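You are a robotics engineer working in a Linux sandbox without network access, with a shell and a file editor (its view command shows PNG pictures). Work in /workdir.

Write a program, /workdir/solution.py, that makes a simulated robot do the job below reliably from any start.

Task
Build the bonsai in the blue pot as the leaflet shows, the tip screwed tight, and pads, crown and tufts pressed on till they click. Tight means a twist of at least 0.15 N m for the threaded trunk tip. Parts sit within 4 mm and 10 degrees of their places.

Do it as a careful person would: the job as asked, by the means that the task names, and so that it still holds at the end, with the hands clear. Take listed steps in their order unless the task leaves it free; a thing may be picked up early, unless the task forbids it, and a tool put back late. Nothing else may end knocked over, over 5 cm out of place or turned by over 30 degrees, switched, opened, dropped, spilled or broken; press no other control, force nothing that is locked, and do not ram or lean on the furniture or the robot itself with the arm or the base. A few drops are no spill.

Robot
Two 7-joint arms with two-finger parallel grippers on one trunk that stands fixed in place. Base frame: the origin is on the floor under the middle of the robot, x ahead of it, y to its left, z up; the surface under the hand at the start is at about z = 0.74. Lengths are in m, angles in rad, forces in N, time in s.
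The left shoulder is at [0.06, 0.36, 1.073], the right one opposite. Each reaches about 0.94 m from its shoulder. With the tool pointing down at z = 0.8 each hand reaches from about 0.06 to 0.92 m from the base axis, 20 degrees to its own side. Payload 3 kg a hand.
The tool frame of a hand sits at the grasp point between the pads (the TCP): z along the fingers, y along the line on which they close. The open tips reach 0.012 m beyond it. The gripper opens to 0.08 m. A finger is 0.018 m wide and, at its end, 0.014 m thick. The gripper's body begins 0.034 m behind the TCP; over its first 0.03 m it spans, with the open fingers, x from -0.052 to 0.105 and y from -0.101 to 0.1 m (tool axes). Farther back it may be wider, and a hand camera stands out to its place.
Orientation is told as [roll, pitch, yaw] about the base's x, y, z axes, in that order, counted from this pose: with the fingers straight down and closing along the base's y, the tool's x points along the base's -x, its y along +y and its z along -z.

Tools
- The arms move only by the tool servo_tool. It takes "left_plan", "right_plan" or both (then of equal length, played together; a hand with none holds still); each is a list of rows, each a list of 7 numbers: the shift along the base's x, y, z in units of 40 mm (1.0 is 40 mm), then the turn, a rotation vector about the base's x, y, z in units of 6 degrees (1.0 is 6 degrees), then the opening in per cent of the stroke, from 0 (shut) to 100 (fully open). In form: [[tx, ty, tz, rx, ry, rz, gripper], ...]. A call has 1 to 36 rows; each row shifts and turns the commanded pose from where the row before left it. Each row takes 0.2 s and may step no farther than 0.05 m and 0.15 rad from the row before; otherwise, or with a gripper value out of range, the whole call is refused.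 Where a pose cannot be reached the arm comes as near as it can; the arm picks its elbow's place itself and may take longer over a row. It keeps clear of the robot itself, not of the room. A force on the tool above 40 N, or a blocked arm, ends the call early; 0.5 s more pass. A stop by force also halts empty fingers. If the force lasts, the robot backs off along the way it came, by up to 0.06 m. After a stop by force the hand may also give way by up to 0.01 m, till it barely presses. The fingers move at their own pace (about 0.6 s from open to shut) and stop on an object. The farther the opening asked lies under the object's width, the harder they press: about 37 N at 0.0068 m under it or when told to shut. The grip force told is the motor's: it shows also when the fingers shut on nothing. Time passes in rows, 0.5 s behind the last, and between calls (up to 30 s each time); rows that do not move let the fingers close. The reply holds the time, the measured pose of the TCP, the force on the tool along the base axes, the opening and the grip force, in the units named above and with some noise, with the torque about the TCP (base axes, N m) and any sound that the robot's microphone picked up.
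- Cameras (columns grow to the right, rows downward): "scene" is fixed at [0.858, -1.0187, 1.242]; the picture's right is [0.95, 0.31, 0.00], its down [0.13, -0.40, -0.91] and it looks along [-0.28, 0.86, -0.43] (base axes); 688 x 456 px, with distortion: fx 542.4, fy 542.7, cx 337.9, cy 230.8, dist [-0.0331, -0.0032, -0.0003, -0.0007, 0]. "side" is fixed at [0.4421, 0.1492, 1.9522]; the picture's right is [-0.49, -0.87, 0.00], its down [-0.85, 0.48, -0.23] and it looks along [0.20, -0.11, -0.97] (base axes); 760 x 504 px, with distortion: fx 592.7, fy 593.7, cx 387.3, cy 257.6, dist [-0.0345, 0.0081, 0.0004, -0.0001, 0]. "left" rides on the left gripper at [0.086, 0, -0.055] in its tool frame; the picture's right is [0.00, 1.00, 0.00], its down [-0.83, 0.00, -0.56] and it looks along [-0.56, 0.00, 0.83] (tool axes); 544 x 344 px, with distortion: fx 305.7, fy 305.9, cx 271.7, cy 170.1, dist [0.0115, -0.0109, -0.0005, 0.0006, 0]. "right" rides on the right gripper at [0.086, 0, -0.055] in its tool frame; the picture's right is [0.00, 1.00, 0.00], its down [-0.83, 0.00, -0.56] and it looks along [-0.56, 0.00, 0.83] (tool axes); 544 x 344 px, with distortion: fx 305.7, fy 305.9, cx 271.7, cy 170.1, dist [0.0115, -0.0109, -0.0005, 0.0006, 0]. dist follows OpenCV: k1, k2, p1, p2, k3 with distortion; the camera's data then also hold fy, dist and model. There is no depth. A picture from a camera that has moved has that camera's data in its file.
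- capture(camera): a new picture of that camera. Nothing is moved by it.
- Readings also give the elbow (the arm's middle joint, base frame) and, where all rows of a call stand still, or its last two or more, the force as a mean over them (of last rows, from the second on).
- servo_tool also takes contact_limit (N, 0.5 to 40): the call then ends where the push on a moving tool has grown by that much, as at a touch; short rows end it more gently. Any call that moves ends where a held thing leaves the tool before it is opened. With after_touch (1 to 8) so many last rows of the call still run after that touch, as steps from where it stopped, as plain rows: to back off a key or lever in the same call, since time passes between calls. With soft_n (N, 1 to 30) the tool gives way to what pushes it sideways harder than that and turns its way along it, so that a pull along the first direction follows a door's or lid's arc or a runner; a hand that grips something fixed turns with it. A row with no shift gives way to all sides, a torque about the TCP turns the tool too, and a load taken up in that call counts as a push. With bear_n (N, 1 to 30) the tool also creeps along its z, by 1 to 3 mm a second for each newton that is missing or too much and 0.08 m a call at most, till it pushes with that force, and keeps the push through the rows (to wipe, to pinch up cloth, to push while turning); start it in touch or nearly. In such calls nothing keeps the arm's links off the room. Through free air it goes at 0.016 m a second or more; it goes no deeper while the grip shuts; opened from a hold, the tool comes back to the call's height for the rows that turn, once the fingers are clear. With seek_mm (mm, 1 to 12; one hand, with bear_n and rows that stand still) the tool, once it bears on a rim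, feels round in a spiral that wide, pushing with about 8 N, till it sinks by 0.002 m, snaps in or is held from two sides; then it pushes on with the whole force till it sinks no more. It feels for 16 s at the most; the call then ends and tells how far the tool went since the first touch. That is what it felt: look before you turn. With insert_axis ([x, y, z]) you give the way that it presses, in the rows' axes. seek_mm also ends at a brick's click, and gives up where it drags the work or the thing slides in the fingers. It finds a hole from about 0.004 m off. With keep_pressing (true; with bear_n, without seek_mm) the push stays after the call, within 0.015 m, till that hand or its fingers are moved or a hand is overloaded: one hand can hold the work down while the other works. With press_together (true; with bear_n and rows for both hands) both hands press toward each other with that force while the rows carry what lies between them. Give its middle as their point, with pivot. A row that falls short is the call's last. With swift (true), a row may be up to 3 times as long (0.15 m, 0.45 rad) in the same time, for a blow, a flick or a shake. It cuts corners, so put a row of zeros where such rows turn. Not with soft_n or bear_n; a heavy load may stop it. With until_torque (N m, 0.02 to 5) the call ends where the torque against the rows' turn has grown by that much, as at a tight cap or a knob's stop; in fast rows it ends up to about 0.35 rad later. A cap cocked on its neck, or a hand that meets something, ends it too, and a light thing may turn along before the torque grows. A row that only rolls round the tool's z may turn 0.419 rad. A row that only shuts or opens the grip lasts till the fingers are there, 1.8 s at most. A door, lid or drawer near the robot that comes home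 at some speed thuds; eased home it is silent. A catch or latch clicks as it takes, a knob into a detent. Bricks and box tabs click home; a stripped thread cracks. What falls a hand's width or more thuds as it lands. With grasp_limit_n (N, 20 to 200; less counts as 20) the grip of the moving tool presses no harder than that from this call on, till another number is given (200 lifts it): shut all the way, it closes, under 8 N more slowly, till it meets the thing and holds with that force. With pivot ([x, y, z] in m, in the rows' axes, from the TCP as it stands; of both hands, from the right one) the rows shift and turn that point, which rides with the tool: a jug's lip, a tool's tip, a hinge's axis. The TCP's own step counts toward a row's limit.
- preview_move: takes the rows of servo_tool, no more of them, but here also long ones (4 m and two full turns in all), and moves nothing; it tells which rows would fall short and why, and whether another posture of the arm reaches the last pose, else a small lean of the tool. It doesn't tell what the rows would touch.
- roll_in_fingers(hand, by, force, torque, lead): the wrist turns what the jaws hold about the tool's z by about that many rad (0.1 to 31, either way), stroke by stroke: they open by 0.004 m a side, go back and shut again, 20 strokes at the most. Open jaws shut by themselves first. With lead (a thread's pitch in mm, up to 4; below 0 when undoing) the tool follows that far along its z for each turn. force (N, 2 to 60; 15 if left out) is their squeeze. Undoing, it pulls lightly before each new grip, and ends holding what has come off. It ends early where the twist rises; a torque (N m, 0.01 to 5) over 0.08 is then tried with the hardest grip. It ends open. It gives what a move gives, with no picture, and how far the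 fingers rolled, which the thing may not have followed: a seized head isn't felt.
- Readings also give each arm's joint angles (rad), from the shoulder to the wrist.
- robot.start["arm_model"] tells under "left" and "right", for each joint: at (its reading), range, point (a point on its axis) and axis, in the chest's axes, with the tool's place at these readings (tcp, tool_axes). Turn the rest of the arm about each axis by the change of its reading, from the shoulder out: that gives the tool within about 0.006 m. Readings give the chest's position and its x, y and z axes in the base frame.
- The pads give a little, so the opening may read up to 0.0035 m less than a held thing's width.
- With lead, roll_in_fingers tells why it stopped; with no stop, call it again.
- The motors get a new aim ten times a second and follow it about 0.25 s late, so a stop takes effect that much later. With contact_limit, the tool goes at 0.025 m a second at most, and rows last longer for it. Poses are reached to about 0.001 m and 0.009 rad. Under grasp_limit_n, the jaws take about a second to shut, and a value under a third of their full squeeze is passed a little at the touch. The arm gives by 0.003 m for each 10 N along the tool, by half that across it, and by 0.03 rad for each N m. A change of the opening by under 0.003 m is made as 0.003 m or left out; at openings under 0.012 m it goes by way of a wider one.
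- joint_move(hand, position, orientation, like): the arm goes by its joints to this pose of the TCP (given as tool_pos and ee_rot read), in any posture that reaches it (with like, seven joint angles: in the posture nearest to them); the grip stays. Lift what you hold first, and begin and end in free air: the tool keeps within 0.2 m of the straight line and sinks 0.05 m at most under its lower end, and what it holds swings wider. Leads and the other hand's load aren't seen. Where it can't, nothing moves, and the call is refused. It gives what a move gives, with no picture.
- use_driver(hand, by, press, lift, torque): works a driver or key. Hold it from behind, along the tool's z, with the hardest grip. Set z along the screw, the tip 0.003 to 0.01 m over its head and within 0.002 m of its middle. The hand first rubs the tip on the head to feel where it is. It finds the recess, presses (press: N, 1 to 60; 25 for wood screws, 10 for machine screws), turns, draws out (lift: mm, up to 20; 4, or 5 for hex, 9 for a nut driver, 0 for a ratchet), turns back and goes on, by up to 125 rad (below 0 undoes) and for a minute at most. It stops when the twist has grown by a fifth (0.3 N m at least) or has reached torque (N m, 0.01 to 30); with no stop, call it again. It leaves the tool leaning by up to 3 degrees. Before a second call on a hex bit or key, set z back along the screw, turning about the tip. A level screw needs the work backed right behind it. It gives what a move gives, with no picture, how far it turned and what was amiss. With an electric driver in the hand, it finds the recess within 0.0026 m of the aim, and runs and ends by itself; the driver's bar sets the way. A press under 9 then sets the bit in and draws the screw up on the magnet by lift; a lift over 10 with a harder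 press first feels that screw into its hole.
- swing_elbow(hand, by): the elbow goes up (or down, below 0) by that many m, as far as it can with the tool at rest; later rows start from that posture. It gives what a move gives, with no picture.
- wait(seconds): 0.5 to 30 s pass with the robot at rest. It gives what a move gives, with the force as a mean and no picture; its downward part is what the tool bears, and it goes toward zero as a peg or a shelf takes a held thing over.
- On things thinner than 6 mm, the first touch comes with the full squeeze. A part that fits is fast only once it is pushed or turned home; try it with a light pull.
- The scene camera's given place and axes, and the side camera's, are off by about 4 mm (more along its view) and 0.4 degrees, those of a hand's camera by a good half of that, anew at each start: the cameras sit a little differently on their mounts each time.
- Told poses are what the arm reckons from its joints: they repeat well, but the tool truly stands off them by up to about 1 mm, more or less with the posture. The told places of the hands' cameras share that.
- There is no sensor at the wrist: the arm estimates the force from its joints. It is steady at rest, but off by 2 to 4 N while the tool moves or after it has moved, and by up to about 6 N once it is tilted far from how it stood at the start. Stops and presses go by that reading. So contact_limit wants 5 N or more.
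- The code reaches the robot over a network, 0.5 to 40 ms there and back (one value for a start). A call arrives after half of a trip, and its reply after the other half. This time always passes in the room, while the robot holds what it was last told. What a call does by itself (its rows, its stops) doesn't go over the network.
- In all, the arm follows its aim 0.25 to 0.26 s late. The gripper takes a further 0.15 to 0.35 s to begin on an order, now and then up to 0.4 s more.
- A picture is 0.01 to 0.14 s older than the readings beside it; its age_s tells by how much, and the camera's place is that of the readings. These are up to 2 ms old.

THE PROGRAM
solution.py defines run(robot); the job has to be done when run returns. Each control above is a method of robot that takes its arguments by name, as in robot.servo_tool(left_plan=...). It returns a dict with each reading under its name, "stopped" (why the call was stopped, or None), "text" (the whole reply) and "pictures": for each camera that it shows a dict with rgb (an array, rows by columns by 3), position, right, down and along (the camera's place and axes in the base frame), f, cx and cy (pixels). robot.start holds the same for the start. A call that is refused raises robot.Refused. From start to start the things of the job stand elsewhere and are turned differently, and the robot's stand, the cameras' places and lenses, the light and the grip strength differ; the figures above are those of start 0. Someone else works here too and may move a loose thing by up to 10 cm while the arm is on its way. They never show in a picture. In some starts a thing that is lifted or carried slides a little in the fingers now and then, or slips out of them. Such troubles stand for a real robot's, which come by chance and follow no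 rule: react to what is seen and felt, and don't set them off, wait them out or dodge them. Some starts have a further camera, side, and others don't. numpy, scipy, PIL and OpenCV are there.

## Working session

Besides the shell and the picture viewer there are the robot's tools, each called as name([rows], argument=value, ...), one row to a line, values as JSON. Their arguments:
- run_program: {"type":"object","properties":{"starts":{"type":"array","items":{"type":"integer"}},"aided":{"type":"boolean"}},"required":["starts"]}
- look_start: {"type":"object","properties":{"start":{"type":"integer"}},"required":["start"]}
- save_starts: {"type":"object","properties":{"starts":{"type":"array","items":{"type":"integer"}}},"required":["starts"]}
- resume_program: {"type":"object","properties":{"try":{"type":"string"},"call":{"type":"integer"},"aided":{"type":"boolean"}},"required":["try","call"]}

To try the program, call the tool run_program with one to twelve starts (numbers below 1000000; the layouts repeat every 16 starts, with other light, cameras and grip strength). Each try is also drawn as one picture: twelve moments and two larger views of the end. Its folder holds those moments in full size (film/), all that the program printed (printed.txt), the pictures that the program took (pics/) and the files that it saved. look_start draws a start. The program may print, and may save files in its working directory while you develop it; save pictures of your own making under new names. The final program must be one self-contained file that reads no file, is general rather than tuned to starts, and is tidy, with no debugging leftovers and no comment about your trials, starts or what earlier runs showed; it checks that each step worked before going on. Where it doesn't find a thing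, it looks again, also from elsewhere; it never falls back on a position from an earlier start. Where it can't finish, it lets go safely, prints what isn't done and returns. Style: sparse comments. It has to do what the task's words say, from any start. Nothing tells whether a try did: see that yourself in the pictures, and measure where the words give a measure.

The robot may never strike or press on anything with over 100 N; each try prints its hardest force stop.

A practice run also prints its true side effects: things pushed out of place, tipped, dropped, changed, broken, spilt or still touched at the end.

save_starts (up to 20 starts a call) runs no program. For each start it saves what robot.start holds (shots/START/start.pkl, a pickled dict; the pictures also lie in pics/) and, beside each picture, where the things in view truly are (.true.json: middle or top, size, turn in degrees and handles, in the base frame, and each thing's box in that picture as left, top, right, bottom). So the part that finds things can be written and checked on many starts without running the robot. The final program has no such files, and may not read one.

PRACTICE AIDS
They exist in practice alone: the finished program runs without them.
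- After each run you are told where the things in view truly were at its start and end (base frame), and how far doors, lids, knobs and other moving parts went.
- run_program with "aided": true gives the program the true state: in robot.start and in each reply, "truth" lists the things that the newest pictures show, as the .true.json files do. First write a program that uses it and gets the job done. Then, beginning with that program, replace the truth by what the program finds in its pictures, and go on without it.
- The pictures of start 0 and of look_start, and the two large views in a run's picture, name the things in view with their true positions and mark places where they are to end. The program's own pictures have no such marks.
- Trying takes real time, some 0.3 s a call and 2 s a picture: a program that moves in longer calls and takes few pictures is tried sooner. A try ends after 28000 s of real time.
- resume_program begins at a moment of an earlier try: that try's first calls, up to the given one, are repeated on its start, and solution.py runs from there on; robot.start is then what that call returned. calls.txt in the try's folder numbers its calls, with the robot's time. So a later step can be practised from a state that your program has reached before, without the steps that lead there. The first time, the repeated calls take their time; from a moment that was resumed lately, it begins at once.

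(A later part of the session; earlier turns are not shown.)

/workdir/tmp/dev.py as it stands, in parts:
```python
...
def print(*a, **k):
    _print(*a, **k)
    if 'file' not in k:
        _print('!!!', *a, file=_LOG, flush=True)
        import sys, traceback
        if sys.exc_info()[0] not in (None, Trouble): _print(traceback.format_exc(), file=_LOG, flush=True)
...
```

```bash
cd /workdir; cat src/g_bench.py; cat tmp/dev.py; cat tmp/mk.sh
```

```text
# ---------------------------------------------------------------- what is known of the bench

STAGE = (0.5, 0.0)  # where both hands reach


class Bench:
    def __init__(self):
        self.floor, self.pot = TABLE_HEIGHT, None
        self.table = self.leaflet = self.board = None
        self.fixtures = self.reserved = self.snags = np.zeros((0, 4))
        self.loose, self.built = [], []

    def on_board(self, xy, margin=0.0):
        return self.board is not None and cv2.pointPolygonTest(
            np.float32(self.board), tuple(map(float, xy)), True) > -margin

    def floor_at(self, xy):
        return self.floor + BOARD_HEIGHT * self.on_board(xy)

    def parts(self, kind):
        """The loose parts of a kind, the nearest to the pot first."""
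        return sorted((part for part in self.loose if part.kind == kind), key=self.distance)

    def count(self):
        return Counter(part.kind for part in self.loose)

    def distance(self, part):
        return norm(part.T[:2, 3] - self.pot[:2, 3])

    def near_pot(self):
        return [part for part in self.loose if self.distance(part) < 0.3 and not part.perched]

    def balls(self, without=(), built=None, pot=None):
        """All obstacles but the given loose parts; `built` and `pot` look ahead to a later state."""
        pot = self.pot if pot is None else pot
        parts = [placed(part.T, BALLS[part.kind]) for part in self.loose if part not in without]
        if pot is not None:
            parts += [placed(pot @ step.seat, BALLS[step.kind]) for step in built or self.built]
            parts.append(placed(pot, POT_BALLS))
        return np.vstack([self.fixtures, self.snags, *parts])

    def swept(self, goal):
        """The room that the pot takes on its way to the goal."""
        way = difference(goal, self.pot)
        return np.vstack([placed(nudged(self.pot, way * t), POT_BALLS[POT_BALLS[:, 2] < MOSS * MM + 0.001])
                          for t in np.linspace(0, 1, int(norm(way[:3]) / 0.02) + 3)])

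    def in_way(self, balls):
        return [part for part in self.loose if ball_gap([placed(part.T, BALLS[part.kind])], balls)[0] < 0.005]

    def looks_bare(self, balls, views):
        """Whether the pictures show no part's colour on the table under these balls."""
        grid = Grid(balls[:, :2].min(0) - 0.02, balls[:, :2].max(0) + 0.02)
        colours = grid.fuse(views, self.masks(views, self.pot_bodies()), self.floor + 0.014, "leaf", "tuft", "stone", "bark")
        under = np.zeros(colours.shape[1:], np.uint8)
        cv2.fillConvexPoly(under, cv2.convexHull(np.int32((balls[:, 1::-1] - grid.low[::-1]) / CELL)), 1)
        return (disc_mean(colours.max(0), 0.009) * under).max() < 0.45

    def pot_spots(self, around, radii):
        """Poses round about to which the pot can slide; first those with little in the way, and toward the robot."""
        spots = []
        for radius, way, yaw in product(radii, np.radians([0, 30, -30, 60, -60, 90, -90]), np.radians([0, 20, -20])):
            T = nudged(around, np.r_[-radius * yawed(way)[:, 0], UP * yaw])
            swept = self.swept(T)
            outline = swept[(swept[:, 2] < self.floor + 0.02)]
            if not any(self.on_board(p[:2], 0.002) for p in outline[::2]) and ball_gap([outline], self.fixtures)[0] > -0.002:
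                spots.append((len(self.in_way(swept)) + abs(way) + abs(yaw) + 20 * radius, T))
        yield from (T for _, T in sorted(spots, key=lambda spot: spot[0]))

    def pot_model(self, only=None):
        """The pot with all that is built, or `only` one step's part in its own frame; the rest just hides things."""
        stack = sum(step.kind in SECTIONS for step in self.built)
        pieces = tray_pieces()
        if not any(step.kind == "tip" for step in self.built):
            pieces += rod_pieces(min(STUMP_TOP + SECTION_PITCH * stack, ROD_TOP - 1))
        if only:
            pieces = [(BLANK, points) for _, points in pieces]
        for step in self.built:
            shown = step is only if only else step.kind in SECTIONS
            swell = 1 if shown or step.kind in SECTIONS else 1.08
            pieces += [(material if shown else BLANK, apply(step.seat, points * swell * MM) / MM)
                       for material, points in part_pieces(step.kind)]
        frame = inverse(only.seat) if only else np.eye(4)
        return Model([(material, apply(frame, points * MM) / MM) for material, points in pieces])

    def tree_bodies(self):
        return [body for step in self.built for body in MODELS[step.kind].bodies(self.pot @ step.seat)]

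    def pot_bodies(self):
        x, y = POT_HALF
        return [apply(self.pot, box(-x, x, -y, y, 0, RIM_TOP) * MM), *self.pot_model().bodies(self.pot)]

    def masks(self, views, bodies=()):
        """For each view, the mask of the hand, the leaflet and the given bodies."""
        if self.leaflet is not None:
            bodies = [*bodies, np.vstack([self.leaflet, self.leaflet * [1, 1, 0] + UP * self.floor])]
        return [view.mask(bodies) for view in views]

    def map_fixtures(self, views):
        leaflet = find_leaflet(views, np.random.default_rng(0))
        self.leaflet = self.leaflet if leaflet is None else leaflet
        hidden = self.masks(views)
        self.table = find_table(views, hidden)
        self.board = find_board(Grid(*self.table), views, hidden)
        self.map_obstacles()

    def map_obstacles(self):
        balls = [np.zeros((0, 4))]
        if self.leaflet is not None:
            sides = [spaced(self.leaflet[i:i + 2], 0.014) for i in (0, 2)]
            lines = [*zip(*sides), *((p, [*p[:2], self.floor]) for side in sides for p in side)]
            behind = unit((self.leaflet[1] - self.leaflet[0]) * [1, 1, 0]) * 0.006
            balls += [balls_at(spaced(line, 0.014) + behind, 0.008) for line in lines]
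        if self.board is not None:
            corners = np.c_[self.board, np.full(4, self.floor + BOARD_HEIGHT - 0.003)]
            balls.append(balls_at(spaced([*corners, corners[0]], 0.006), 0.0035))
            balls += [balls_at(spaced([p, p + corners[3] - corners[0]], 0.013), 0.003) for p in spaced(corners[:2], 0.013)]
            yaw = (heading(corners[1] - corners[0]) + np.pi / 4) % (np.pi / 2) - np.pi / 4
            balls.append(placed(pose(yawed(yaw), corners.mean(0) + UP * 0.003), board_balls()))
        self.fixtures = np.vstack(balls)

    def find_pot(self, views):
        hidden = self.masks(views)
        rough = find_pot(Grid(*self.table), views, hidden)
        starts = [] if rough is None else [shifted(rough, UP * (self.floor - rough[2, 3])) @ pose(yawed(flip))
                                           for flip in (0, np.pi)]
        fits = []
        for T in starts + [self.pot] * (self.pot is not None):
            near, masks = best_views(views, hidden, T[:3, 3], 4)
            fits.append(fit_pose(self.pot_model(), T, near, doubt(0.006, 0.001, 0.002, 0.06), (8, 6, 4, 3), masks))
        fits = [fit for fit in fits if fit.share(RIM) > 0.3]
        if fits:
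            self.pot = max(fits, key=lambda fit: fit.share(IN_MOSS, STEEL, BARK, DISC)).T
        return bool(fits)

    def fit_pot(self, views):
        return fit_pose(self.pot_model(), self.pot, views, doubt(0.0015, 0.0004, 0.001, 0.015), (8, 5, 3, 2),
                        self.masks(views))

    def find_parts(self, views, wanted):
        """Finds the parts on the table; one that turns up anew may have tumbled."""
        low, high = self.table
        hidden = self.masks(views, self.pot_bodies())
        known, self.loose = [part for part in self.loose if not part.perched], []
        for new in find_parts(Grid(low - 0.005, high - 0.01), views, hidden, self.floor_at, wanted, known):
            part = next((old for old in known if old.kind == new.kind and old not in self.loose
                         and norm(old.T[:2, 3] - new.T[:2, 3]) < 0.025), None)
            if part is None:
                part, new.sure = new, new.sure and not (known or self.built)
            part.T = new.T
            self.loose.append(part)

    def find_perched(self, kind, views):
        """The best fit of a part that may have fallen onto the pot or the tree."""
        bodies = self.tree_bodies() + [body for part in self.loose for body in MODELS[part.kind].bodies(part.T)]
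        hidden = self.masks(views, bodies)
        top = max([MOSS * MM] + [step.place[2, 3] + 0.03 for step in self.built]) + 0.04
        cells = np.mgrid[-0.14:0.14:0.005, -0.11:0.13:0.005, MOSS * MM:top:0.005]
        points = apply(self.pot, cells.reshape(3, cells.shape[1], -1).T)
        colour = "stone" if kind in HOLLOWS else {"crown": "lime", "tip": "bark"}.get(kind, kind)
        radius, score = GRIPS[kind][1] * MM / 2, 0
        for view, mask in zip(views, hidden):
            size = radius * view.focal[0] / norm(view.camera[:3, 3] - points.mean((0, 1)))
            layer = np.where(mask, 0, view.layer(colour) - 0.3).astype(np.float32)
            uv = view.project(points)
            score += view.inside(uv) * view.sample(uv, cv2.GaussianBlur(layer, (0, 0), size / 2))
        middles = []
        for _ in range(4):
            middles.append(points.reshape(-1, 3)[score.argmax()])
            score[np.linalg.norm(points - middles[-1], axis=-1) < 0.02] = -np.inf
        if kind in SECTIONS:
            starts = [T for disc in middles for T in section_starts(kind, disc, views, hidden, self.floor)]
            return fit_best(MODELS[kind], starts, views, hidden, doubt(0.005, 0.005, 0.3, 0.1), (10, 7, 5, 3, 2))
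        return fit_posture(kind, middles, views, hidden)

    def free_spots(self, part, tilt, near=STAGE):
        """Roomy poses on the bare table, with that tilt or, for None, as the part lay."""
        grid = Grid(*self.table)
        last = np.array(grid.xy.shape[:2]) - 1
        free = np.pad(np.ones(last - 1, np.uint8), 1)
        cells = np.int32(np.clip((np.vstack([self.balls(), self.reserved])[:, :2] - grid.low) / CELL, 0, last))
        free[cells[:, 0], cells[:, 1]] = 0
        room = cv2.distanceTransform(free, cv2.DIST_L2, 5) * CELL
        places = grid.xy[::6, ::6].reshape(-1, 2)
        under_tree = ramp(np.linalg.norm(places - apply(self.pot, np.r_[ROD, 0] * MM)[:2], axis=1), 0.24, 0.16)
        spins = YAWS[::9 if part.kind in SECTIONS else 18] if tilt else YAWS[:1]
        leans, spots = [pose(part.T[:3, :3])] if tilt is None else pose(turn([0, tilt, 0])) @ spins, []
        for yaw, lean in product(YAWS[::3], leans):
            T = grounded(part.kind, yaw @ lean, self.floor)
            points = apply(T, MODELS[part.kind].points[::5])
            cells = np.int32(np.clip((places[:, None] + points[:, :2] - grid.low) / CELL, 0, last))
            least = room[cells[..., 0], cells[..., 1]].min(1)
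            merit = np.minimum(least, 0.1 if part.tumbled else 0.05) - 0.1 * (np.linalg.norm(places - near, axis=1) + under_tree)
            merit[least < 0.02] = -np.inf
            for _ in range(4):
                if np.isfinite(merit.max()):
                    place = places[merit.argmax()]
                    spots.append(shifted(T, [*place, 0]))
                    merit[np.linalg.norm(places - place, axis=1) < 0.06] = -np.inf
        return np.reshape(spots, (-1, 4, 4))


# ================================================================ DEV
import time as _time, pickle as _pickle
np.set_printoptions(precision=1, suppress=True, linewidth=200)
_R = {'calls': 0, 'states': {}}
_LOG = open("log.txt", "w")
def _log(*a):
    print(f"[{_R['r'].get('t', 0):.0f}|{_time.process_time():.0f}|c{_R['calls']}]", *a, flush=True, file=_LOG)
def _p(T): return f"{T[:3, 3] * 1e3} z{T[:3, 2].round(2).tolist()} h{np.degrees(heading(T[:3, 0])):.1f}"
def _d(A, B):
    d = difference(A, B); return f"{d[:3] * 1e3}mm {np.degrees(d[3:])}deg"
def _wrap(cls, name, after):
    f = getattr(cls, name)
    def g(self, *a, **k):
        return after(f, self, *a, **k)
    setattr(cls, name, g)
class _Count:
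    def __init__(s, r): s.r = r; s.start = r.start; s.Refused = r.Refused
    def __getattr__(s, k):
        f = getattr(s.r, k)
        def g(**a):
            _R['calls'] += 1
            return f(**a)
        return g
def _init(f, self, robot):
    f(self, _Count(robot)); _R['r'] = self.hands[0].readings; _R['b'] = self; _R['n'] = 0
_wrap(Builder, '__init__', _init)
def _note(f, self, reply):
    st = str(reply['stopped'])
    if (reply['stopped'] and 'changed by as' not in st) or reply.get('heard') or 'fingers rolled' in reply:
        _log('   ', self.name, 'stopped:', st[:150], '| heard', reply.get('heard'), 'F', reply[self.name + '_force'], 'w', reply[self.name + '_gripper_width'], 'z', reply[self.name + '_tool_pos'][2],
             [(k[-12:], v) for k, v in reply.items() if 'went' in k or 'rolled' in k])
    return f(self, reply)
_wrap(Hand, 'note', _note)
def _look(f, self):
    pic = self.robot.capture(camera=self.name)["pictures"][self.name]
    v = self.view(pic); _R['n'] += 1; v.n = _R['n']
    _R.setdefault('views', {})[v.n] = (self.name, {k: x for k, x in pic.items() if k != 'rgb'}, self.mount.copy(), self.gain.copy(), v.tool, v.width, v.load)
    return v
_wrap(Hand, 'look', _look)
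_fit = fit_pose
_fb = fit_best
def fit_best(model, starts, views, hidden, spread, reaches=(5, 3, 2)):
    tag, _R['tag'] = _R.get('tag'), None
    try: fit = _fb(model, starts, views, hidden, spread, reaches)
    finally: _R['tag'] = tag
    _rec(model, starts[0], views, fit); return fit
def fit_pose(model, start, views, *a, **k):
    return _rec(model, start, views, _fit(model, start, views, *a, **k))
def _rec(model, start, views, fit):
    if _R.get('tag'):
        _log('  ', _R['tag'], [v.n for v in views], _d(fit.T, start), f"share {fit.share():.2f} n{len(fit.seen)} last {fit.seen[-fit.latest:].mean() if fit.latest else 0:.2f} n{fit.latest}")
        _R.setdefault('fits', []).append((_R['tag'], [v.n for v in views], model.points.astype('f4'), model.pieces, start, fit.T))
    return fit
def _tag(name):
    def w(f, self, *a, **k):
        _R['tag'] = name
        try: return f(self, *a, **k)
        finally: _R['tag'] = None
    return w
def _insp(f, self, part):
    f(self, part); _log('inspect', part.kind, _p(part.T), part.sure, part in self.bench.loose, _R['n'])
_wrap(Builder, 'inspect', _insp)
def _perch(f, self, kind, views):
    fit = f(self, kind, views); _log('perched', kind, [v.n for v in views], _p(fit.T), f'{fit.share():.2f} n{len(fit.seen)}')
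    _R.setdefault('fits', []).append(('perch', [v.n for v in views], MODELS[kind].points, MODELS[kind].pieces, fit.T, fit.T)); return fit
_wrap(Bench, 'find_perched', _perch)
for _n in ('refit_part', 'refit_pot', 'refit_built'): _wrap(Builder, _n, _tag(_n[6:]))
_fh = Builder.fit_held
Builder.fit_held = staticmethod(lambda *a: _tag('held')(lambda s, *a: _fh(*a), None, *a))
def _state(self):
    b = self.bench
    return _pickle.dumps((dict(b.__dict__, loose=[(p.kind, p.T) for p in b.loose], built=len(b.built)), self.pot_home,
                          [(h.mount, h.gain, h.aim, h.opening) for h in self.hands]))
def _stock(f, self):
    f(self); b = self.bench
    _log('pot', _p(b.pot), 'mounts', [(h.mount * 1e3) for h in self.hands])
    _log('loose', len(b.loose), [(p.kind, *(p.T[:2, 3] * 1e3).round().astype(int).tolist(), round(np.degrees(tilt_of(p.T)))) for p in b.loose])
    _R['states'][_R['calls']] = _state(self)
    if 'bench' not in _R:
        _R['bench'] = _pickle.dumps((dict(b.__dict__, loose=[(p.kind, p.T) for p in b.loose], built=[]), {k: v for k, v in self.hands[0].robot.start.items() if k != 'pictures'}))
        open('bench.pkl', 'wb').write(_R['bench'])
_wrap(Builder, 'take_stock', _stock)
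def _take(f, self, part, p):
    T = p.hold.T
    _log('plan', part.kind, p.hand.name, f"cost {p.cost:.2f} lean {np.degrees(np.arctan2(-T[0, 2], -T[2, 2])):.0f} w {p.hold.width * 1e3:.0f} at {apply(T, grip_point(part.kind)) * 1e3} drop {p.hold.drop * 1e3:.0f}", 'from', _p(p.start @ inverse(T)), 'to', _p(p.goal @ inverse(T)))
    r = f(self, part, p)
    _log('  took' if r else '  REPLAN', part.kind, 'w', p.hand.width, 'grip', p.hand.readings[p.hand.name + '_finger_force'])
    return r
_wrap(Builder, 'take', _take)
def _say(name, text):
    def w(f, self, *a, **k):
        _log('>>', name, text(self, *a)); return f(self, *a, **k)
    _wrap(Builder, name, w)
_say('move_aside', lambda s, p, *a: (p.kind, p.T[:2, 3] * 1e3))
_say('shift_pot', lambda s, T: _d(T, s.bench.pot))
def _bare(f, self, balls, views):
    r = f(self, balls, views); _log('looks_bare', r, [v.n for v in views]); return r
_wrap(Bench, 'looks_bare', _bare)
def _fp(f, self, views):
    tag, _R['tag'] = _R.get('tag'), _R.get('tag') or 'gripped'
    try: return f(self, views)
    finally: _R['tag'] = tag
_wrap(Bench, 'fit_pot', _fp)
_say('make_room', lambda s: '')
_say('confirm', lambda *a: '')
_say('straighten', lambda s, st: round(np.degrees(st.askew), 1))
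_wrap(Hand, 'raise_elbow', lambda f, s: (lambda q, c: (f(s), _R['calls'] > c + 1 and _log('    elbow', _R['calls'] - c, s.name, q.round(2).tolist(), s.joints.round(2).tolist())))(s.joints, _R['calls']))
_lower = Builder.lower
def _lw(hand, goal, by):
    h = _lower(hand, goal, by); _R['goal'] = goal
    _log(f'  lowered to {h * 1e3:.1f} (asked {by * 1e3:.0f}) off', _d(hand.tool @ hand.hold, goal), 'F', hand.readings[hand.name + '_force'], 'w', hand.width); return h
Builder.lower = staticmethod(_lw)
def _press(f, self, force, seek=0):
    f(self, force, seek); _log(f'  pressed {force} seek {seek} off', _d(self.tool @ self.hold, _R['goal']), 'F', self.readings[self.name + '_force'], 'w', self.width)
_wrap(Hand, 'press', _press)
def _do(f, self, step):
    _log('==', self.steps.index(step), step.name); _R['states'][_R['calls']] = _state(self); f(self, step)
_wrap(Builder, 'do', _do)
_print = print
def print(*a, **k):
    _print(*a, **k)
    if 'file' not in k:
        _print('!!!', *a, file=_LOG, flush=True)
        import sys, traceback
        if sys.exc_info()[0] not in (None, Trouble): _print(traceback.format_exc(), file=_LOG, flush=True)
def _rt(f, self, tools, goal):
    try: f(self, tools, goal)
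    finally:
        q = self.chain.solve(goal[None])[0][0]
        if np.abs(q - self.joints).max() > 0.8 or norm(difference(self.tool, goal)[:3]) > 0.003:
            _log('    travel', self.name, _d(self.tool, goal), 'ik', q.round(2).tolist(), 'real', self.joints.round(2).tolist())
_wrap(Hand, 'run_through', _rt)
_run = run
def _dump(): _pickle.dump({k: _R.get(k) for k in ('views', 'fits', 'states')}, open('dev.pkl', 'wb'))
def run(robot):
    try: _run(robot)
    finally: _dump()
def _resume(robot, folder, call):
    start = _pickle.load(open(f'/workdir/runs/{folder}/bench.pkl', 'rb'))[1]
    start['pictures'] = _pickle.load(open('/workdir/shots/0/start.pkl', 'rb'))['pictures']
    d, home, hs = _pickle.loads(_pickle.load(open(f'/workdir/runs/{folder}/dev.pkl', 'rb'))['states'][call])
    class R:
        def __getattr__(s, k): return getattr(robot, k)
    r = R(); r.start = start
    B = Builder(r)
    B.hands[0].readings.update(robot.start)
    b = B.bench; b.__dict__.update(d); b.loose = [Part(*p) for p in d['loose']]; b.built = B.steps[:d['built']]; B.pot_home = home; b.map_obstacles()
    for h, (m, g, aim, o) in zip(B.hands, hs):
        h.mount[:] = m; h.gain[:] = g; h.aim = aim; h.opening = o; h.camera = pose(np.array([[0, 1, 0], [-.8305, 0, -.557], [-.557, 0, .8305]]).T, [.086, 0, -.055])
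    _R['calls'] = call; _R['bench'] = 1
    open('bench.pkl', 'wb').write(open(f'/workdir/runs/{folder}/bench.pkl', 'rb').read())
    return B
def _ho(f, self, giver, p):
    _log('hand_over', giver.name, 'giver', _p(p.start @ inverse(giver.hold)), 'taker', _p(p.start @ inverse(p.hold.T)))
    f(self, giver, p); _log('  handed w', p.hand.width, 'F', [h.readings[h.name + '_force'] for h in self.hands])
_wrap(Builder, 'hand_over', _ho)
#!/bin/bash
# mk.sh [extra files]: builds solution.py
cd /workdir; cat src/[a-z]_*.py "$@" > solution.py; python3 -m py_compile solution.py && wc -l solution.py
```

```bash
cd /workdir; cat > tmp/clk.py <<'E'
import glob,re,collections
C=collections.Counter(); low=collections.defaultdict(list)
for f in sorted(glob.glob('runs/0[34]*/log.txt')):
    L=open(f).read().split('\n')
    cur=None; blocks=[]
    for l in L:
        if ' == ' in l: cur=[l]; blocks.append(cur)
        elif cur is not None: cur.append(l)
    for b in blocks:
        if not re.search('tuft|pad|crown',b[0]): continue
        kind=re.search('tuft|pad|crown',b[0]).group()
        heard=sum(('snap' in l or 'click' in l) for l in b)
        pressed=sum('pressed' in l for l in b)
        for l in b:
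            m=re.search(r'lowered to ([-\d.]+)',l)
            if m: low[kind].append(float(m.group(1)))
        C[kind,heard>0,pressed>0]+=1
        if not heard and pressed: print(f,b[0]); print('\n'.join(x[:220] for x in b if 'pressed' in x or 'lowered' in x or '!!!' in x))
print(C)
import numpy as np
for k,v in low.items(): print(k,len(v),np.percentile(v,[0,1,10,50,90,99,100]))
E
python3 tmp/clk.py | tail -60; grep -n "entry" src/b_models.py src/h_plan.py src/f_find.py src/a_base.py | head -20
```

```text
runs/041_start109/log.txt [298|154|c150] == 3 tuft
[339|160|c172]   lowered to -0.3 (asked -2) off [-0.4 -0.2 -0.3]mm [-0.4 -0.1  0. ]deg F [-0.9, 0.3, 1.9] w 0.026
[341|160|c173]   pressed 19 seek 0 off [ 0.4  0.2 -2.9]mm [-0.2 -0.4  0. ]deg F [-9.2, -6.4, 18.2] w 0.026
[343|160|c174]   pressed 24 seek 0 off [ 0.4  0.3 -3.2]mm [ 0.1 -0.6  0. ]deg F [-8.7, -7.0, 22.9] w 0.026
[345|160|c175]   pressed 29 seek 0 off [ 0.5  0.3 -3.4]mm [ 0.3 -0.7  0.1]deg F [-12.4, -10.2, 29.7] w 0.026
runs/049_start103/log.txt [1754|355|c824] == 4 tuft
[1791|360|c846]   lowered to 10.7 (asked -2) off [ 0.6 -0.5 10.7]mm [-0.2 -0.2  0.3]deg F [-0.8, 0.8, 2.1] w 0.026
[1798|360|c847]   pressed 19 seek 6 off [-1.9  4.5 10. ]mm [-0.2 -0.  -0.4]deg F [-2.4, 0.0, 2.0] w 0.026
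[1811|360|c848]   pressed 24 seek 6 off [-8.5 11.1  1.7]mm [ 0.  -1.1 -3. ]deg F [-3.1, -0.8, 3.7] w 0.026
[1813|360|c849]   pressed 29 seek 0 off [-7.8 11.6  0.2]mm [ 0.5 -2.  -3.3]deg F [-13.6, -10.8, 30.0] w 0.026
Counter({('pad', True, True): 320, ('tuft', True, True): 90, ('crown', True, True): 39, ('pad', False, False): 16, ('tuft', False, True): 2, ('tuft', False, False): 1, ('pad', True, False): 1, ('crown', True, False): 1, ('crown', False, False): 1})
tuft 92 [-0.9   -0.627  0.1    5.85   8.09  10.718 10.9  ]
pad 321 [-0.5  -0.18  0.4   1.4   7.9   9.28  9.9 ]
crown 40 [ 0.3    0.456  0.8    6.85   9.35  10.649 11.   ]
src/b_models.py:228:    def __init__(self, kind, place, entry, on=None):
src/b_models.py:229:        self.kind, self.place, self.entry, self.on = kind, pose(None, np.array(place) * MM), entry * MM, on
src/h_plan.py:88:def drop_of(hold, entry):
src/h_plan.py:90:    depths = np.arange(0.03, entry, 0.003)
src/h_plan.py:93:    return entry - blocked[0] + 0.003 if len(blocked) else 0.0
src/h_plan.py:97:def holds(kind, entry=None):
src/h_plan.py:98:    """The ways to hold a part for a seat with that entry, or else just to move it aside; the best first."""
src/h_plan.py:99:    options = list((section_holds if kind in SECTIONS else round_holds)(kind, entry is None))
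src/h_plan.py:100:    if entry is None:
src/h_plan.py:104:            hold.drop = drop_of(hold, entry)
src/h_plan.py:147:    def __init__(self, poses, balls, floor, play=PLAY_TO_PICK, entry=0.0):
src/h_plan.py:148:        self.poses, self.balls, self.floor, self.play, self.entry = poses, balls, floor, play, entry
src/h_plan.py:151:        tools = pose(None, UP * hold.drop * (self.entry > 0)) @ self.poses @ inverse(hold.T)
src/h_plan.py:152:        return hand.rate(tools, hold.width + self.play, self.balls, self.floor, HIGH + max(self.entry - hold.drop, 0))
```

```bash
cd /workdir; cat src/a_base.py src/b_models.py
```

```text
"""Builds the cloud bonsai kit with two arms, guided by the hand cameras."""
from collections import Counter
from copy import copy
from functools import cache, cached_property
from itertools import chain, combinations, product

import cv2
import numpy as np
from scipy.interpolate import CubicSpline
from scipy.optimize import linear_sum_assignment
from scipy.spatial import ConvexHull
from scipy.spatial.distance import cdist
from scipy.spatial.transform import Rotation

MM = 1e-3
UP = np.array([0.0, 0.0, 1.0])
DOWNWARD = np.diag([-1.0, 1.0, -1.0])
HANDS = ("left", "right")


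# ---------------------------------------------------------------- geometry

def unit(v):
    v = np.asarray(v, float)
    return v / np.maximum(np.linalg.norm(v, axis=-1, keepdims=True), 1e-12)


def norm(v):
    return float(np.linalg.norm(v))


def turn(rotvec):
    return cv2.Rodrigues(np.asarray(rotvec, float))[0]


def rotvec(R):
    return Rotation.from_matrix(R).as_rotvec()


def yawed(angle):
    return turn(UP * angle)


def align(a, b):
    """The smallest turn that takes direction a to direction b."""
    axis = np.cross(unit(a), unit(b))
    return turn(unit(axis) * np.arctan2(norm(axis), unit(a) @ unit(b)))


def pose(R=None, p=(0, 0, 0)):
    T = np.eye(4)
    T[:3, 3] = p
    if R is not None:
        T[:3, :3] = R
    return T


def inverse(T):
    return pose(T[:3, :3].T, -T[:3, :3].T @ T[:3, 3])


def apply(T, points):
    return np.asarray(points, float) @ T[:3, :3].T + T[:3, 3]


def shifted(T, by):
    return pose(T[:3, :3], T[:3, 3] + by)


def backed(tool, by):
    return tool @ pose(None, -UP * by)


def nudged(T, step):
    """T shifted by step[:3] and turned about its origin by step[3:]."""
    return pose(turn(step[3:]) @ T[:3, :3], T[:3, 3] + step[:3])


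def swung(T, centre, angle):
    """T turned about the upright through a point."""
    return pose(yawed(angle), centre - yawed(angle) @ centre) @ T


def difference(A, B):
    """The shift and turn that take pose B to pose A."""
    return np.r_[A[:3, 3] - B[:3, 3], rotvec(A[:3, :3] @ B[:3, :3].T)]


def untwisted(T, like):
    """T with its turn about its own z taken from `like`."""
    return pose(align(like[:3, 2], T[:3, 2]) @ like[:3, :3], T[:3, 3])


def facing(place, yaw=0.0, pitch=0.0):
    """A tool pose, in degrees from straight down; a negative pitch lifts the camera's side."""
    return pose(yawed(np.radians(yaw)) @ turn([0, -np.radians(pitch), 0]) @ DOWNWARD, place)


def heading(v):
    return float(np.arctan2(v[1], v[0]))


def tilt_of(T):
    return float(np.arccos(np.clip(T[2, 2], -1, 1)))


def ring(x, y, z, r, n=16):
    a = np.arange(n) * 2 * np.pi / n
    return np.c_[x + r * np.cos(a), y + r * np.sin(a), np.full(n, z)]


YAWS = np.array([pose(yawed(yaw)) for yaw in np.radians(np.arange(0, 360, 10))])


# ---------------------------------------------------------------- the kit (mm; built parts share the pot's axes)

BARK, DISC, HOLE, PEG, RIM, IN_MOSS, STEEL, LEAF, BLOSSOM, STONE, FOOT, FINGER, BLANK = range(1, 14)
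# The mix of red, green and blue in which a material stands out; all zero means any contrast.
MATERIALS = {m: np.array(mix, float) for m, mix in {
    BARK: (0.8, -1.5, -0.2), DISC: (0.4, 0.3, 0.4), HOLE: (-0.4, -0.3, -0.4), PEG: (-1.5, 1.5, 0),
    RIM: (0, -1, 1), IN_MOSS: (0, -1, 1), STEEL: (0, 0, 0), LEAF: (-0.6, 0, -0.2), BLOSSOM: (0.5, -1, 0),
    STONE: (0, 0, 0), FOOT: (0, 0, 0), FINGER: (-0.33, -0.33, -0.33)}.items()}
# How far a material's contour strays from its model, in mm.
ROUGHNESS = np.array([1, 0.7, 0.1, 0.1, 0.2, 0.5, 0.2, 0.3, 1.5, 1.5, 0.8, 0.2, 0.2, 1]) * MM
COVERS = [(DISC, BARK), (HOLE, DISC), (PEG, BARK), (STEEL, IN_MOSS), (STEEL, RIM), (PEG, IN_MOSS), (STEEL, DISC),
          (STEEL, HOLE), (STEEL, BARK)]

SECTION_HEIGHT, SECTION_PITCH = 25.5, 26.0
PEG_FOOT, PEG_LENGTH = 28.0, 9.0
# foot and top as (x, y, radius), the coloured disc's radius, and each twig's nodes up to its peg
SECTIONS = {
    "red": ((0, 0, 20.9), (-4, 0, 18.8), 16.65,
            [[(-21, 4, 13.5), (-50, 6, 11), (-72, 25, 10.6), (-85, 32, 19), (-88, 33, 25)],
             [(-21, 4, 13.5), (-51, 7, 10.6), (-82, -14.6, 9), (-99, -24, 18), (-104, -25, 25)]]),
    "yellow": ((-4, 0, 18.9), (4, -1, 17.4), 15.28,
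               [[(17, 1, 13), (52, -3, 10.5), (82, -15.5, 9.3), (100, -21.5, 17.5), (104, -22, 25)],
                [(17, -1, 13), (48, -3.5, 10.8), (69.7, 22.5, 9.6), (81.5, 33, 18.4), (86, 34, 25)]]),
    "blue": ((4, -1, 17.7), (2, 3, 16.1), 13.85,
             [[(0, 13, 13), (5, 39, 10.7), (18.7, 59, 9.7), (26, 71.3, 17.5), (27, 74, 25)],
              [(1, 13, 13), (4, 39, 10.2), (-19, 56, 9.2), (-29.7, 66.5, 17.5), (-30, 70, 25)]]),
    "white": ((2, 3, 16.1), (-3, 0, 14.8), 12.55,
              [[(-11, -1, 13), (-32, 0.2, 10.5), (-44, -4.6, 10.5), (-54, -7.4, 17.2), (-56, -8, 25)]]),
    "orange": ((-3, 0, 14.9), (0, 0, 13.1), 10.83,
               [[(11, -1, 12.7), (26, -8.6, 12), (43, -7.7, 12), (49.3, -6.8, 18), (52, -8, 25)]]),
}
POT_HALF = (105, 70)
MOSS, RIM_TOP, STUMP_TOP, ROD_TOP, STUD_TOP = 43.5, 47.0, 57.5, 186.0, 198.7
ROD = (-8, 16)
HOLLOW_DEPTH = 6.0
HOLLOWS = {"large rock": (66, -34, 16.7), "medium rock": (74, 28, 13.65), "small rock": (-72, -36, 10.65)}
TUFT_PEGS = [(24, -40, 46.3), (-36, -40, 46.3)]
# (height, radius) pairs of the round parts
PROFILES = {
    "large rock": [(0, 15), (10, 15.5), (18, 16.7), (28, 14.3), (36, 9), (40, 3)],
    "medium rock": [(0, 12), (8, 12.3), (14, 13.5), (22, 11.5), (28, 7.3), (31, 2.3)],
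    "small rock": [(0, 9), (7, 9.3), (12, 10.8), (18, 9.5), (23.5, 6), (26, 2)],
    "tuft": [(0, 9.6), (5.4, 13.9), (10.7, 14.1), (17.2, 11.6), (21.4, 4.9)],
    "pad": [(0, 21), (6, 25.9), (12, 25.3), (19, 20.9), (23.9, 7)],
    "crown": [(0, 23), (7, 29), (15, 29), (25, 23), (32, 8)],
    "tip": [(0, 13), (15.2, 12.8), (26.2, 7.2), (30, 4)],
}
LEAFY = ("tuft", "pad", "crown")
TIP_PEG_FOOT = 30.0
LEAFLET_WIDTH = 0.42
# the pegs and rests on the wooden board, from its middle
BOARD_PEGS = [(-98, -99), (-98, -4), (-98, 96), (57, -85), (57, 96)]
BOARD_RESTS = [(-61, -105), (-49, -10), (-49, 90)]


class Model:
    """A body as convex pieces, each a material and its corner points; higher pieces cover lower ones."""

    def __init__(self, pieces):
        pieces = sorted(pieces, key=lambda piece: piece[1][:, 2].max())
        self.points = np.vstack([points for _, points in pieces]) * MM
        ends = np.cumsum([0] + [len(points) for _, points in pieces])
        self.pieces = [(m, np.arange(ends[i], ends[i + 1])) for i, (m, _) in enumerate(pieces)]

    def bodies(self, T):
        return [apply(T, self.points[index]) for _, index in self.pieces]


def box(x0, x1, y0, y1, z0, z1):
    return np.array([[x, y, z] for x in (x0, x1) for y in (y0, y1) for z in (z0, z1)], float)


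def lathe(x, y, profile, n=16):
    return np.vstack([ring(x, y, z, r, n) for z, r in profile])


def twig_line(nodes, n=12):
    line = CubicSpline(np.linspace(0, 1, len(nodes)), nodes, bc_type="natural")(np.linspace(0, 1, n + 1))
    return line, np.linspace(5.8, 2.8, n + 1)


def twig_pieces(nodes):
    line, radii = twig_line(nodes)
    along = unit(np.gradient(line, axis=0))
    side = unit(np.cross(UP, line[-1] - line[0]))
    side = unit(side - along * (along @ side)[:, None])
    circle = ring(0, 0, 0, 1, 12)
    rings = line[:, None] + radii[:, None, None] * (side[:, None] * circle[:, :1]
                                                    + np.cross(along, side)[:, None] * circle[:, 1:2])
    return [(BARK, np.vstack(rings[i:i + 2])) for i in range(len(line) - 1)]


def peg_pieces(x, y, z):
    return [(BARK, lathe(x, y, [(z - 3.3, 5.9), (z, 5.9)])),
            (PEG, lathe(x, y, [(z, 2.04), (z + PEG_LENGTH - 1.1, 2.04), (z + PEG_LENGTH - 0.1, 1.04)], 12))]


def section_pieces(name):
    foot, top, disc, twigs = SECTIONS[name]
    h = SECTION_HEIGHT
    pieces = [(BARK, np.vstack([ring(foot[0], foot[1], 0, foot[2]), ring(top[0], top[1], h - 0.1, top[2])])),
              (DISC, ring(top[0], top[1], h, disc, 32))]
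    pieces.append((HOLE, box(-4.11, 4.11, -4.11, 4.11, h + 0.02, h + 0.02)))
    for nodes in twigs:
        pieces += twig_pieces(nodes) + peg_pieces(*nodes[-1][:2], PEG_FOOT)
    return pieces


def rod_pieces(above):
    x, y = ROD
    return [(STEEL, box(x - 4, x + 4, y - 4, y + 4, above, ROD_TOP)),
            (STEEL, lathe(x, y, [(ROD_TOP, 2.9), (STUD_TOP - 1, 2.9), (STUD_TOP, 1.9)]))]


def tray_pieces():
    (x, y), wall, rim = POT_HALF, 5.8, RIM_TOP
    pieces = []
    for s in (-1, 1):
        pieces.append((RIM, np.vstack([box(12 - x, x - 12, s * (y - wall), s * (y - wall), MOSS, rim),
                                       box(12 - x, x - 12, s * y, s * y, rim, rim)])))
        pieces.append((RIM, np.vstack([box(s * (x - wall), s * (x - wall), 12 - y, y - 12, MOSS, rim),
                                       box(s * x, s * x, 12 - y, y - 12, rim, rim)])))
        pieces += [(BLANK, box(s * (x - 14), s * (x + 2), t * (y - 14), t * (y + 2), MOSS, rim + 1)) for t in (-1, 1)]
    pieces += [(IN_MOSS, ring(hx, hy, MOSS, r, 32)) for hx, hy, r in HOLLOWS.values()]
    for px, py, pz in TUFT_PEGS:
        pieces += [(IN_MOSS, lathe(px, py, [(MOSS, 5.75), (pz, 5.75)])),
                   (BLANK, lathe(px, py, [(pz, 2), (pz + PEG_LENGTH, 2)]))]
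    return pieces + [(IN_MOSS, lathe(*ROD, [(MOSS, 28.5), (STUMP_TOP, 20.9)]))]


def part_pieces(kind):
    if kind in SECTIONS:
        return section_pieces(kind)
    if kind == "tip":
        return [(BARK, lathe(0, 0, PROFILES[kind][:3])), (BARK, lathe(0, 0, PROFILES[kind][2:]))] + peg_pieces(
            0, 0, TIP_PEG_FOOT)
    material = STONE if kind in HOLLOWS else BLOSSOM if kind == "tuft" else LEAF
    return [(material, lathe(0, 0, PROFILES[kind], 24))]


def foot_model(rock):
    """A rock's round foot; its uneven body only hides things."""
    radius = HOLLOWS[rock][2]
    body = [(8, radius + 1)] + [(z, r + 1.5) for z, r in PROFILES[rock][2:]]
    return Model([(FOOT, lathe(0, 0, [(1, radius - 0.55), (7, radius + 0.45)], 48)), (BLANK, lathe(0, 0, body, 24))])


def finger_pieces(width):
    """Both fingers in the tool frame, in m."""
    pieces = []
    for s in (-1, 1):
        inner = s * width / 2 / MM
        tip = box(-9.5, 9.5, inner, inner + s * 15, -10, 12)
        shank = np.vstack([box(-10, 10, inner + s * 4, inner + s * 15, -10, -10),
                           box(-11, 11, inner + s * 14, inner + s * 27, -50, -26)])
        pieces += [tip * MM, shank * MM]
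    return pieces


def finger_model(width):
    """The fingers' edges that their own camera sees against the table."""
    y, pieces = width / 2 / MM, []
    for s in (-1, 1):
        pieces += [(FINGER, box(8.61, 8.61, s * (y + 1), s * (y + 9.61), -6.05, 9.27)),
                   (FINGER, box(-8.61, 8.61, s * (y + 1), s * (y + 8.38), -6.05, -6.05)),
                   (BLANK, box(-10, 10, s * (y - 2), s * (y + 2.5), -9, 11))]
    return Model(pieces)


def balls_at(points, radius):
    points = np.reshape(points, (-1, 3))
    return np.c_[points, np.broadcast_to(radius, len(points))]


def spaced(corners, step):
    """Points along the line through the corners."""
    corners = np.asarray(corners, float)
    run = np.r_[0, np.cumsum(np.linalg.norm(np.diff(corners, axis=0), axis=1))]
    at = np.linspace(0, run[-1], int(run[-1] / step) + 2)
    return np.column_stack([np.interp(at, run, column) for column in corners.T])


def shell_balls(x, y, profile):
    rings = [ring(x, y, z - 2, max(r - 2, 0), int(r) + 1) for z, r in spaced([*profile, (profile[-1][0], 0)], 7)]
    return balls_at(np.vstack(rings), 3)


def peg_balls(x, y, z):
    return np.array([[x, y, z - 3, 6], [x, y, z + 3, 2.5], [x, y, z + PEG_LENGTH - 2, 2.5]])


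def twig_balls(name):
    return np.vstack([balls for nodes in SECTIONS[name][3]
                      for balls in (balls_at(*twig_line(nodes, 18)), peg_balls(*nodes[-1][:2], PEG_FOOT))]) * MM


def part_balls(kind):
    if kind in SECTIONS:
        foot, top = SECTIONS[kind][:2]
        body = [shell_balls(*foot[:2], [(3, foot[2]), (10, foot[2])]),
                shell_balls(*top[:2], [(17, top[2]), (SECTION_HEIGHT, top[2])])]
        return np.vstack([np.vstack(body) * MM, twig_balls(kind)])
    pegs = [peg_balls(0, 0, TIP_PEG_FOOT)] if kind == "tip" else []
    return np.vstack([shell_balls(0, 0, PROFILES[kind]), *pegs]) * MM


def pot_balls():
    x, y = np.array(POT_HALF) - 3
    walls = [spaced([(x, y, z), (-x, y, z), (-x, -y, z), (x, -y, z), (x, y, z)], 8) for z in (14, 29, RIM_TOP - 3)]
    moss = [spaced([(9 - x, row, MOSS - 3), (x - 9, row, MOSS - 3)], 13) for row in np.arange(9 - y, y, 13)]
    return np.vstack([balls_at(np.vstack(walls + moss), 3.3), shell_balls(*ROD, [(MOSS, 28.5), (STUMP_TOP, 21)]),
                      balls_at(spaced([(*ROD, STUMP_TOP), (*ROD, ROD_TOP - 4)], 4), 5.4),
                      balls_at(spaced([(*ROD, ROD_TOP), (*ROD, STUD_TOP - 2.5)], 3), 3.2),
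                      *(peg_balls(*peg) for peg in TUFT_PEGS)]) * MM


def board_balls():
    pegs = [[x, y, z, 3.5] for x, y in BOARD_PEGS for z in (2, 7)]
    rests = [[x + dx, y + dy, 2, 3.5] for x, y in BOARD_RESTS for dx in (-2, 2) for dy in (-9, -3, 3, 9)]
    return np.array(pegs + rests) * MM


class Step:
    """One part's place in the pot's frame, how far above it the part enters, and the section that bears it."""

    def __init__(self, kind, place, entry, on=None):
        self.kind, self.place, self.entry, self.on = kind, pose(None, np.array(place) * MM), entry * MM, on
        self.name = kind + " section" * (kind in SECTIONS) + (f" on the {on.name}" if on else "")
        self.askew = 0.0  # a section's turn within its play on the rod

    @property
    def seat(self):
        return swung(self.place, np.r_[ROD, 0] * MM, (self.on or self).askew)


def leaflet_steps():
    rocks = [Step(kind, (x, y, MOSS - HOLLOW_DEPTH), HOLLOW_DEPTH) for kind, (x, y, _) in HOLLOWS.items()]
    tufts = [Step("tuft", peg, PEG_LENGTH) for peg in TUFT_PEGS]
    levels = STUMP_TOP + SECTION_PITCH * np.arange(len(SECTIONS) + 1)
    trunk = [Step(name, (*ROD, z), STUD_TOP - z) for name, z in zip([*SECTIONS, "tip"], levels)]
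    pads = [Step("pad", (*np.add(ROD, nodes[-1][:2]), z + PEG_FOOT), PEG_LENGTH, section)
            for section, z in zip(trunk[:-1], levels) for nodes in SECTIONS[section.kind][3]]
    return rocks + tufts + trunk + pads + [Step("crown", (*ROD, levels[-1] + TIP_PEG_FOOT), PEG_LENGTH, trunk[-1])]


KINDS = [*SECTIONS, *PROFILES]
MODELS = {kind: Model(part_pieces(kind)) for kind in KINDS}
BARE_MODELS = {name: Model([piece for piece in section_pieces(name) if piece[0] in (BARK, PEG)]) for name in SECTIONS}
BALLS = {kind: part_balls(kind) for kind in KINDS}
POT_BALLS = pot_balls()
```

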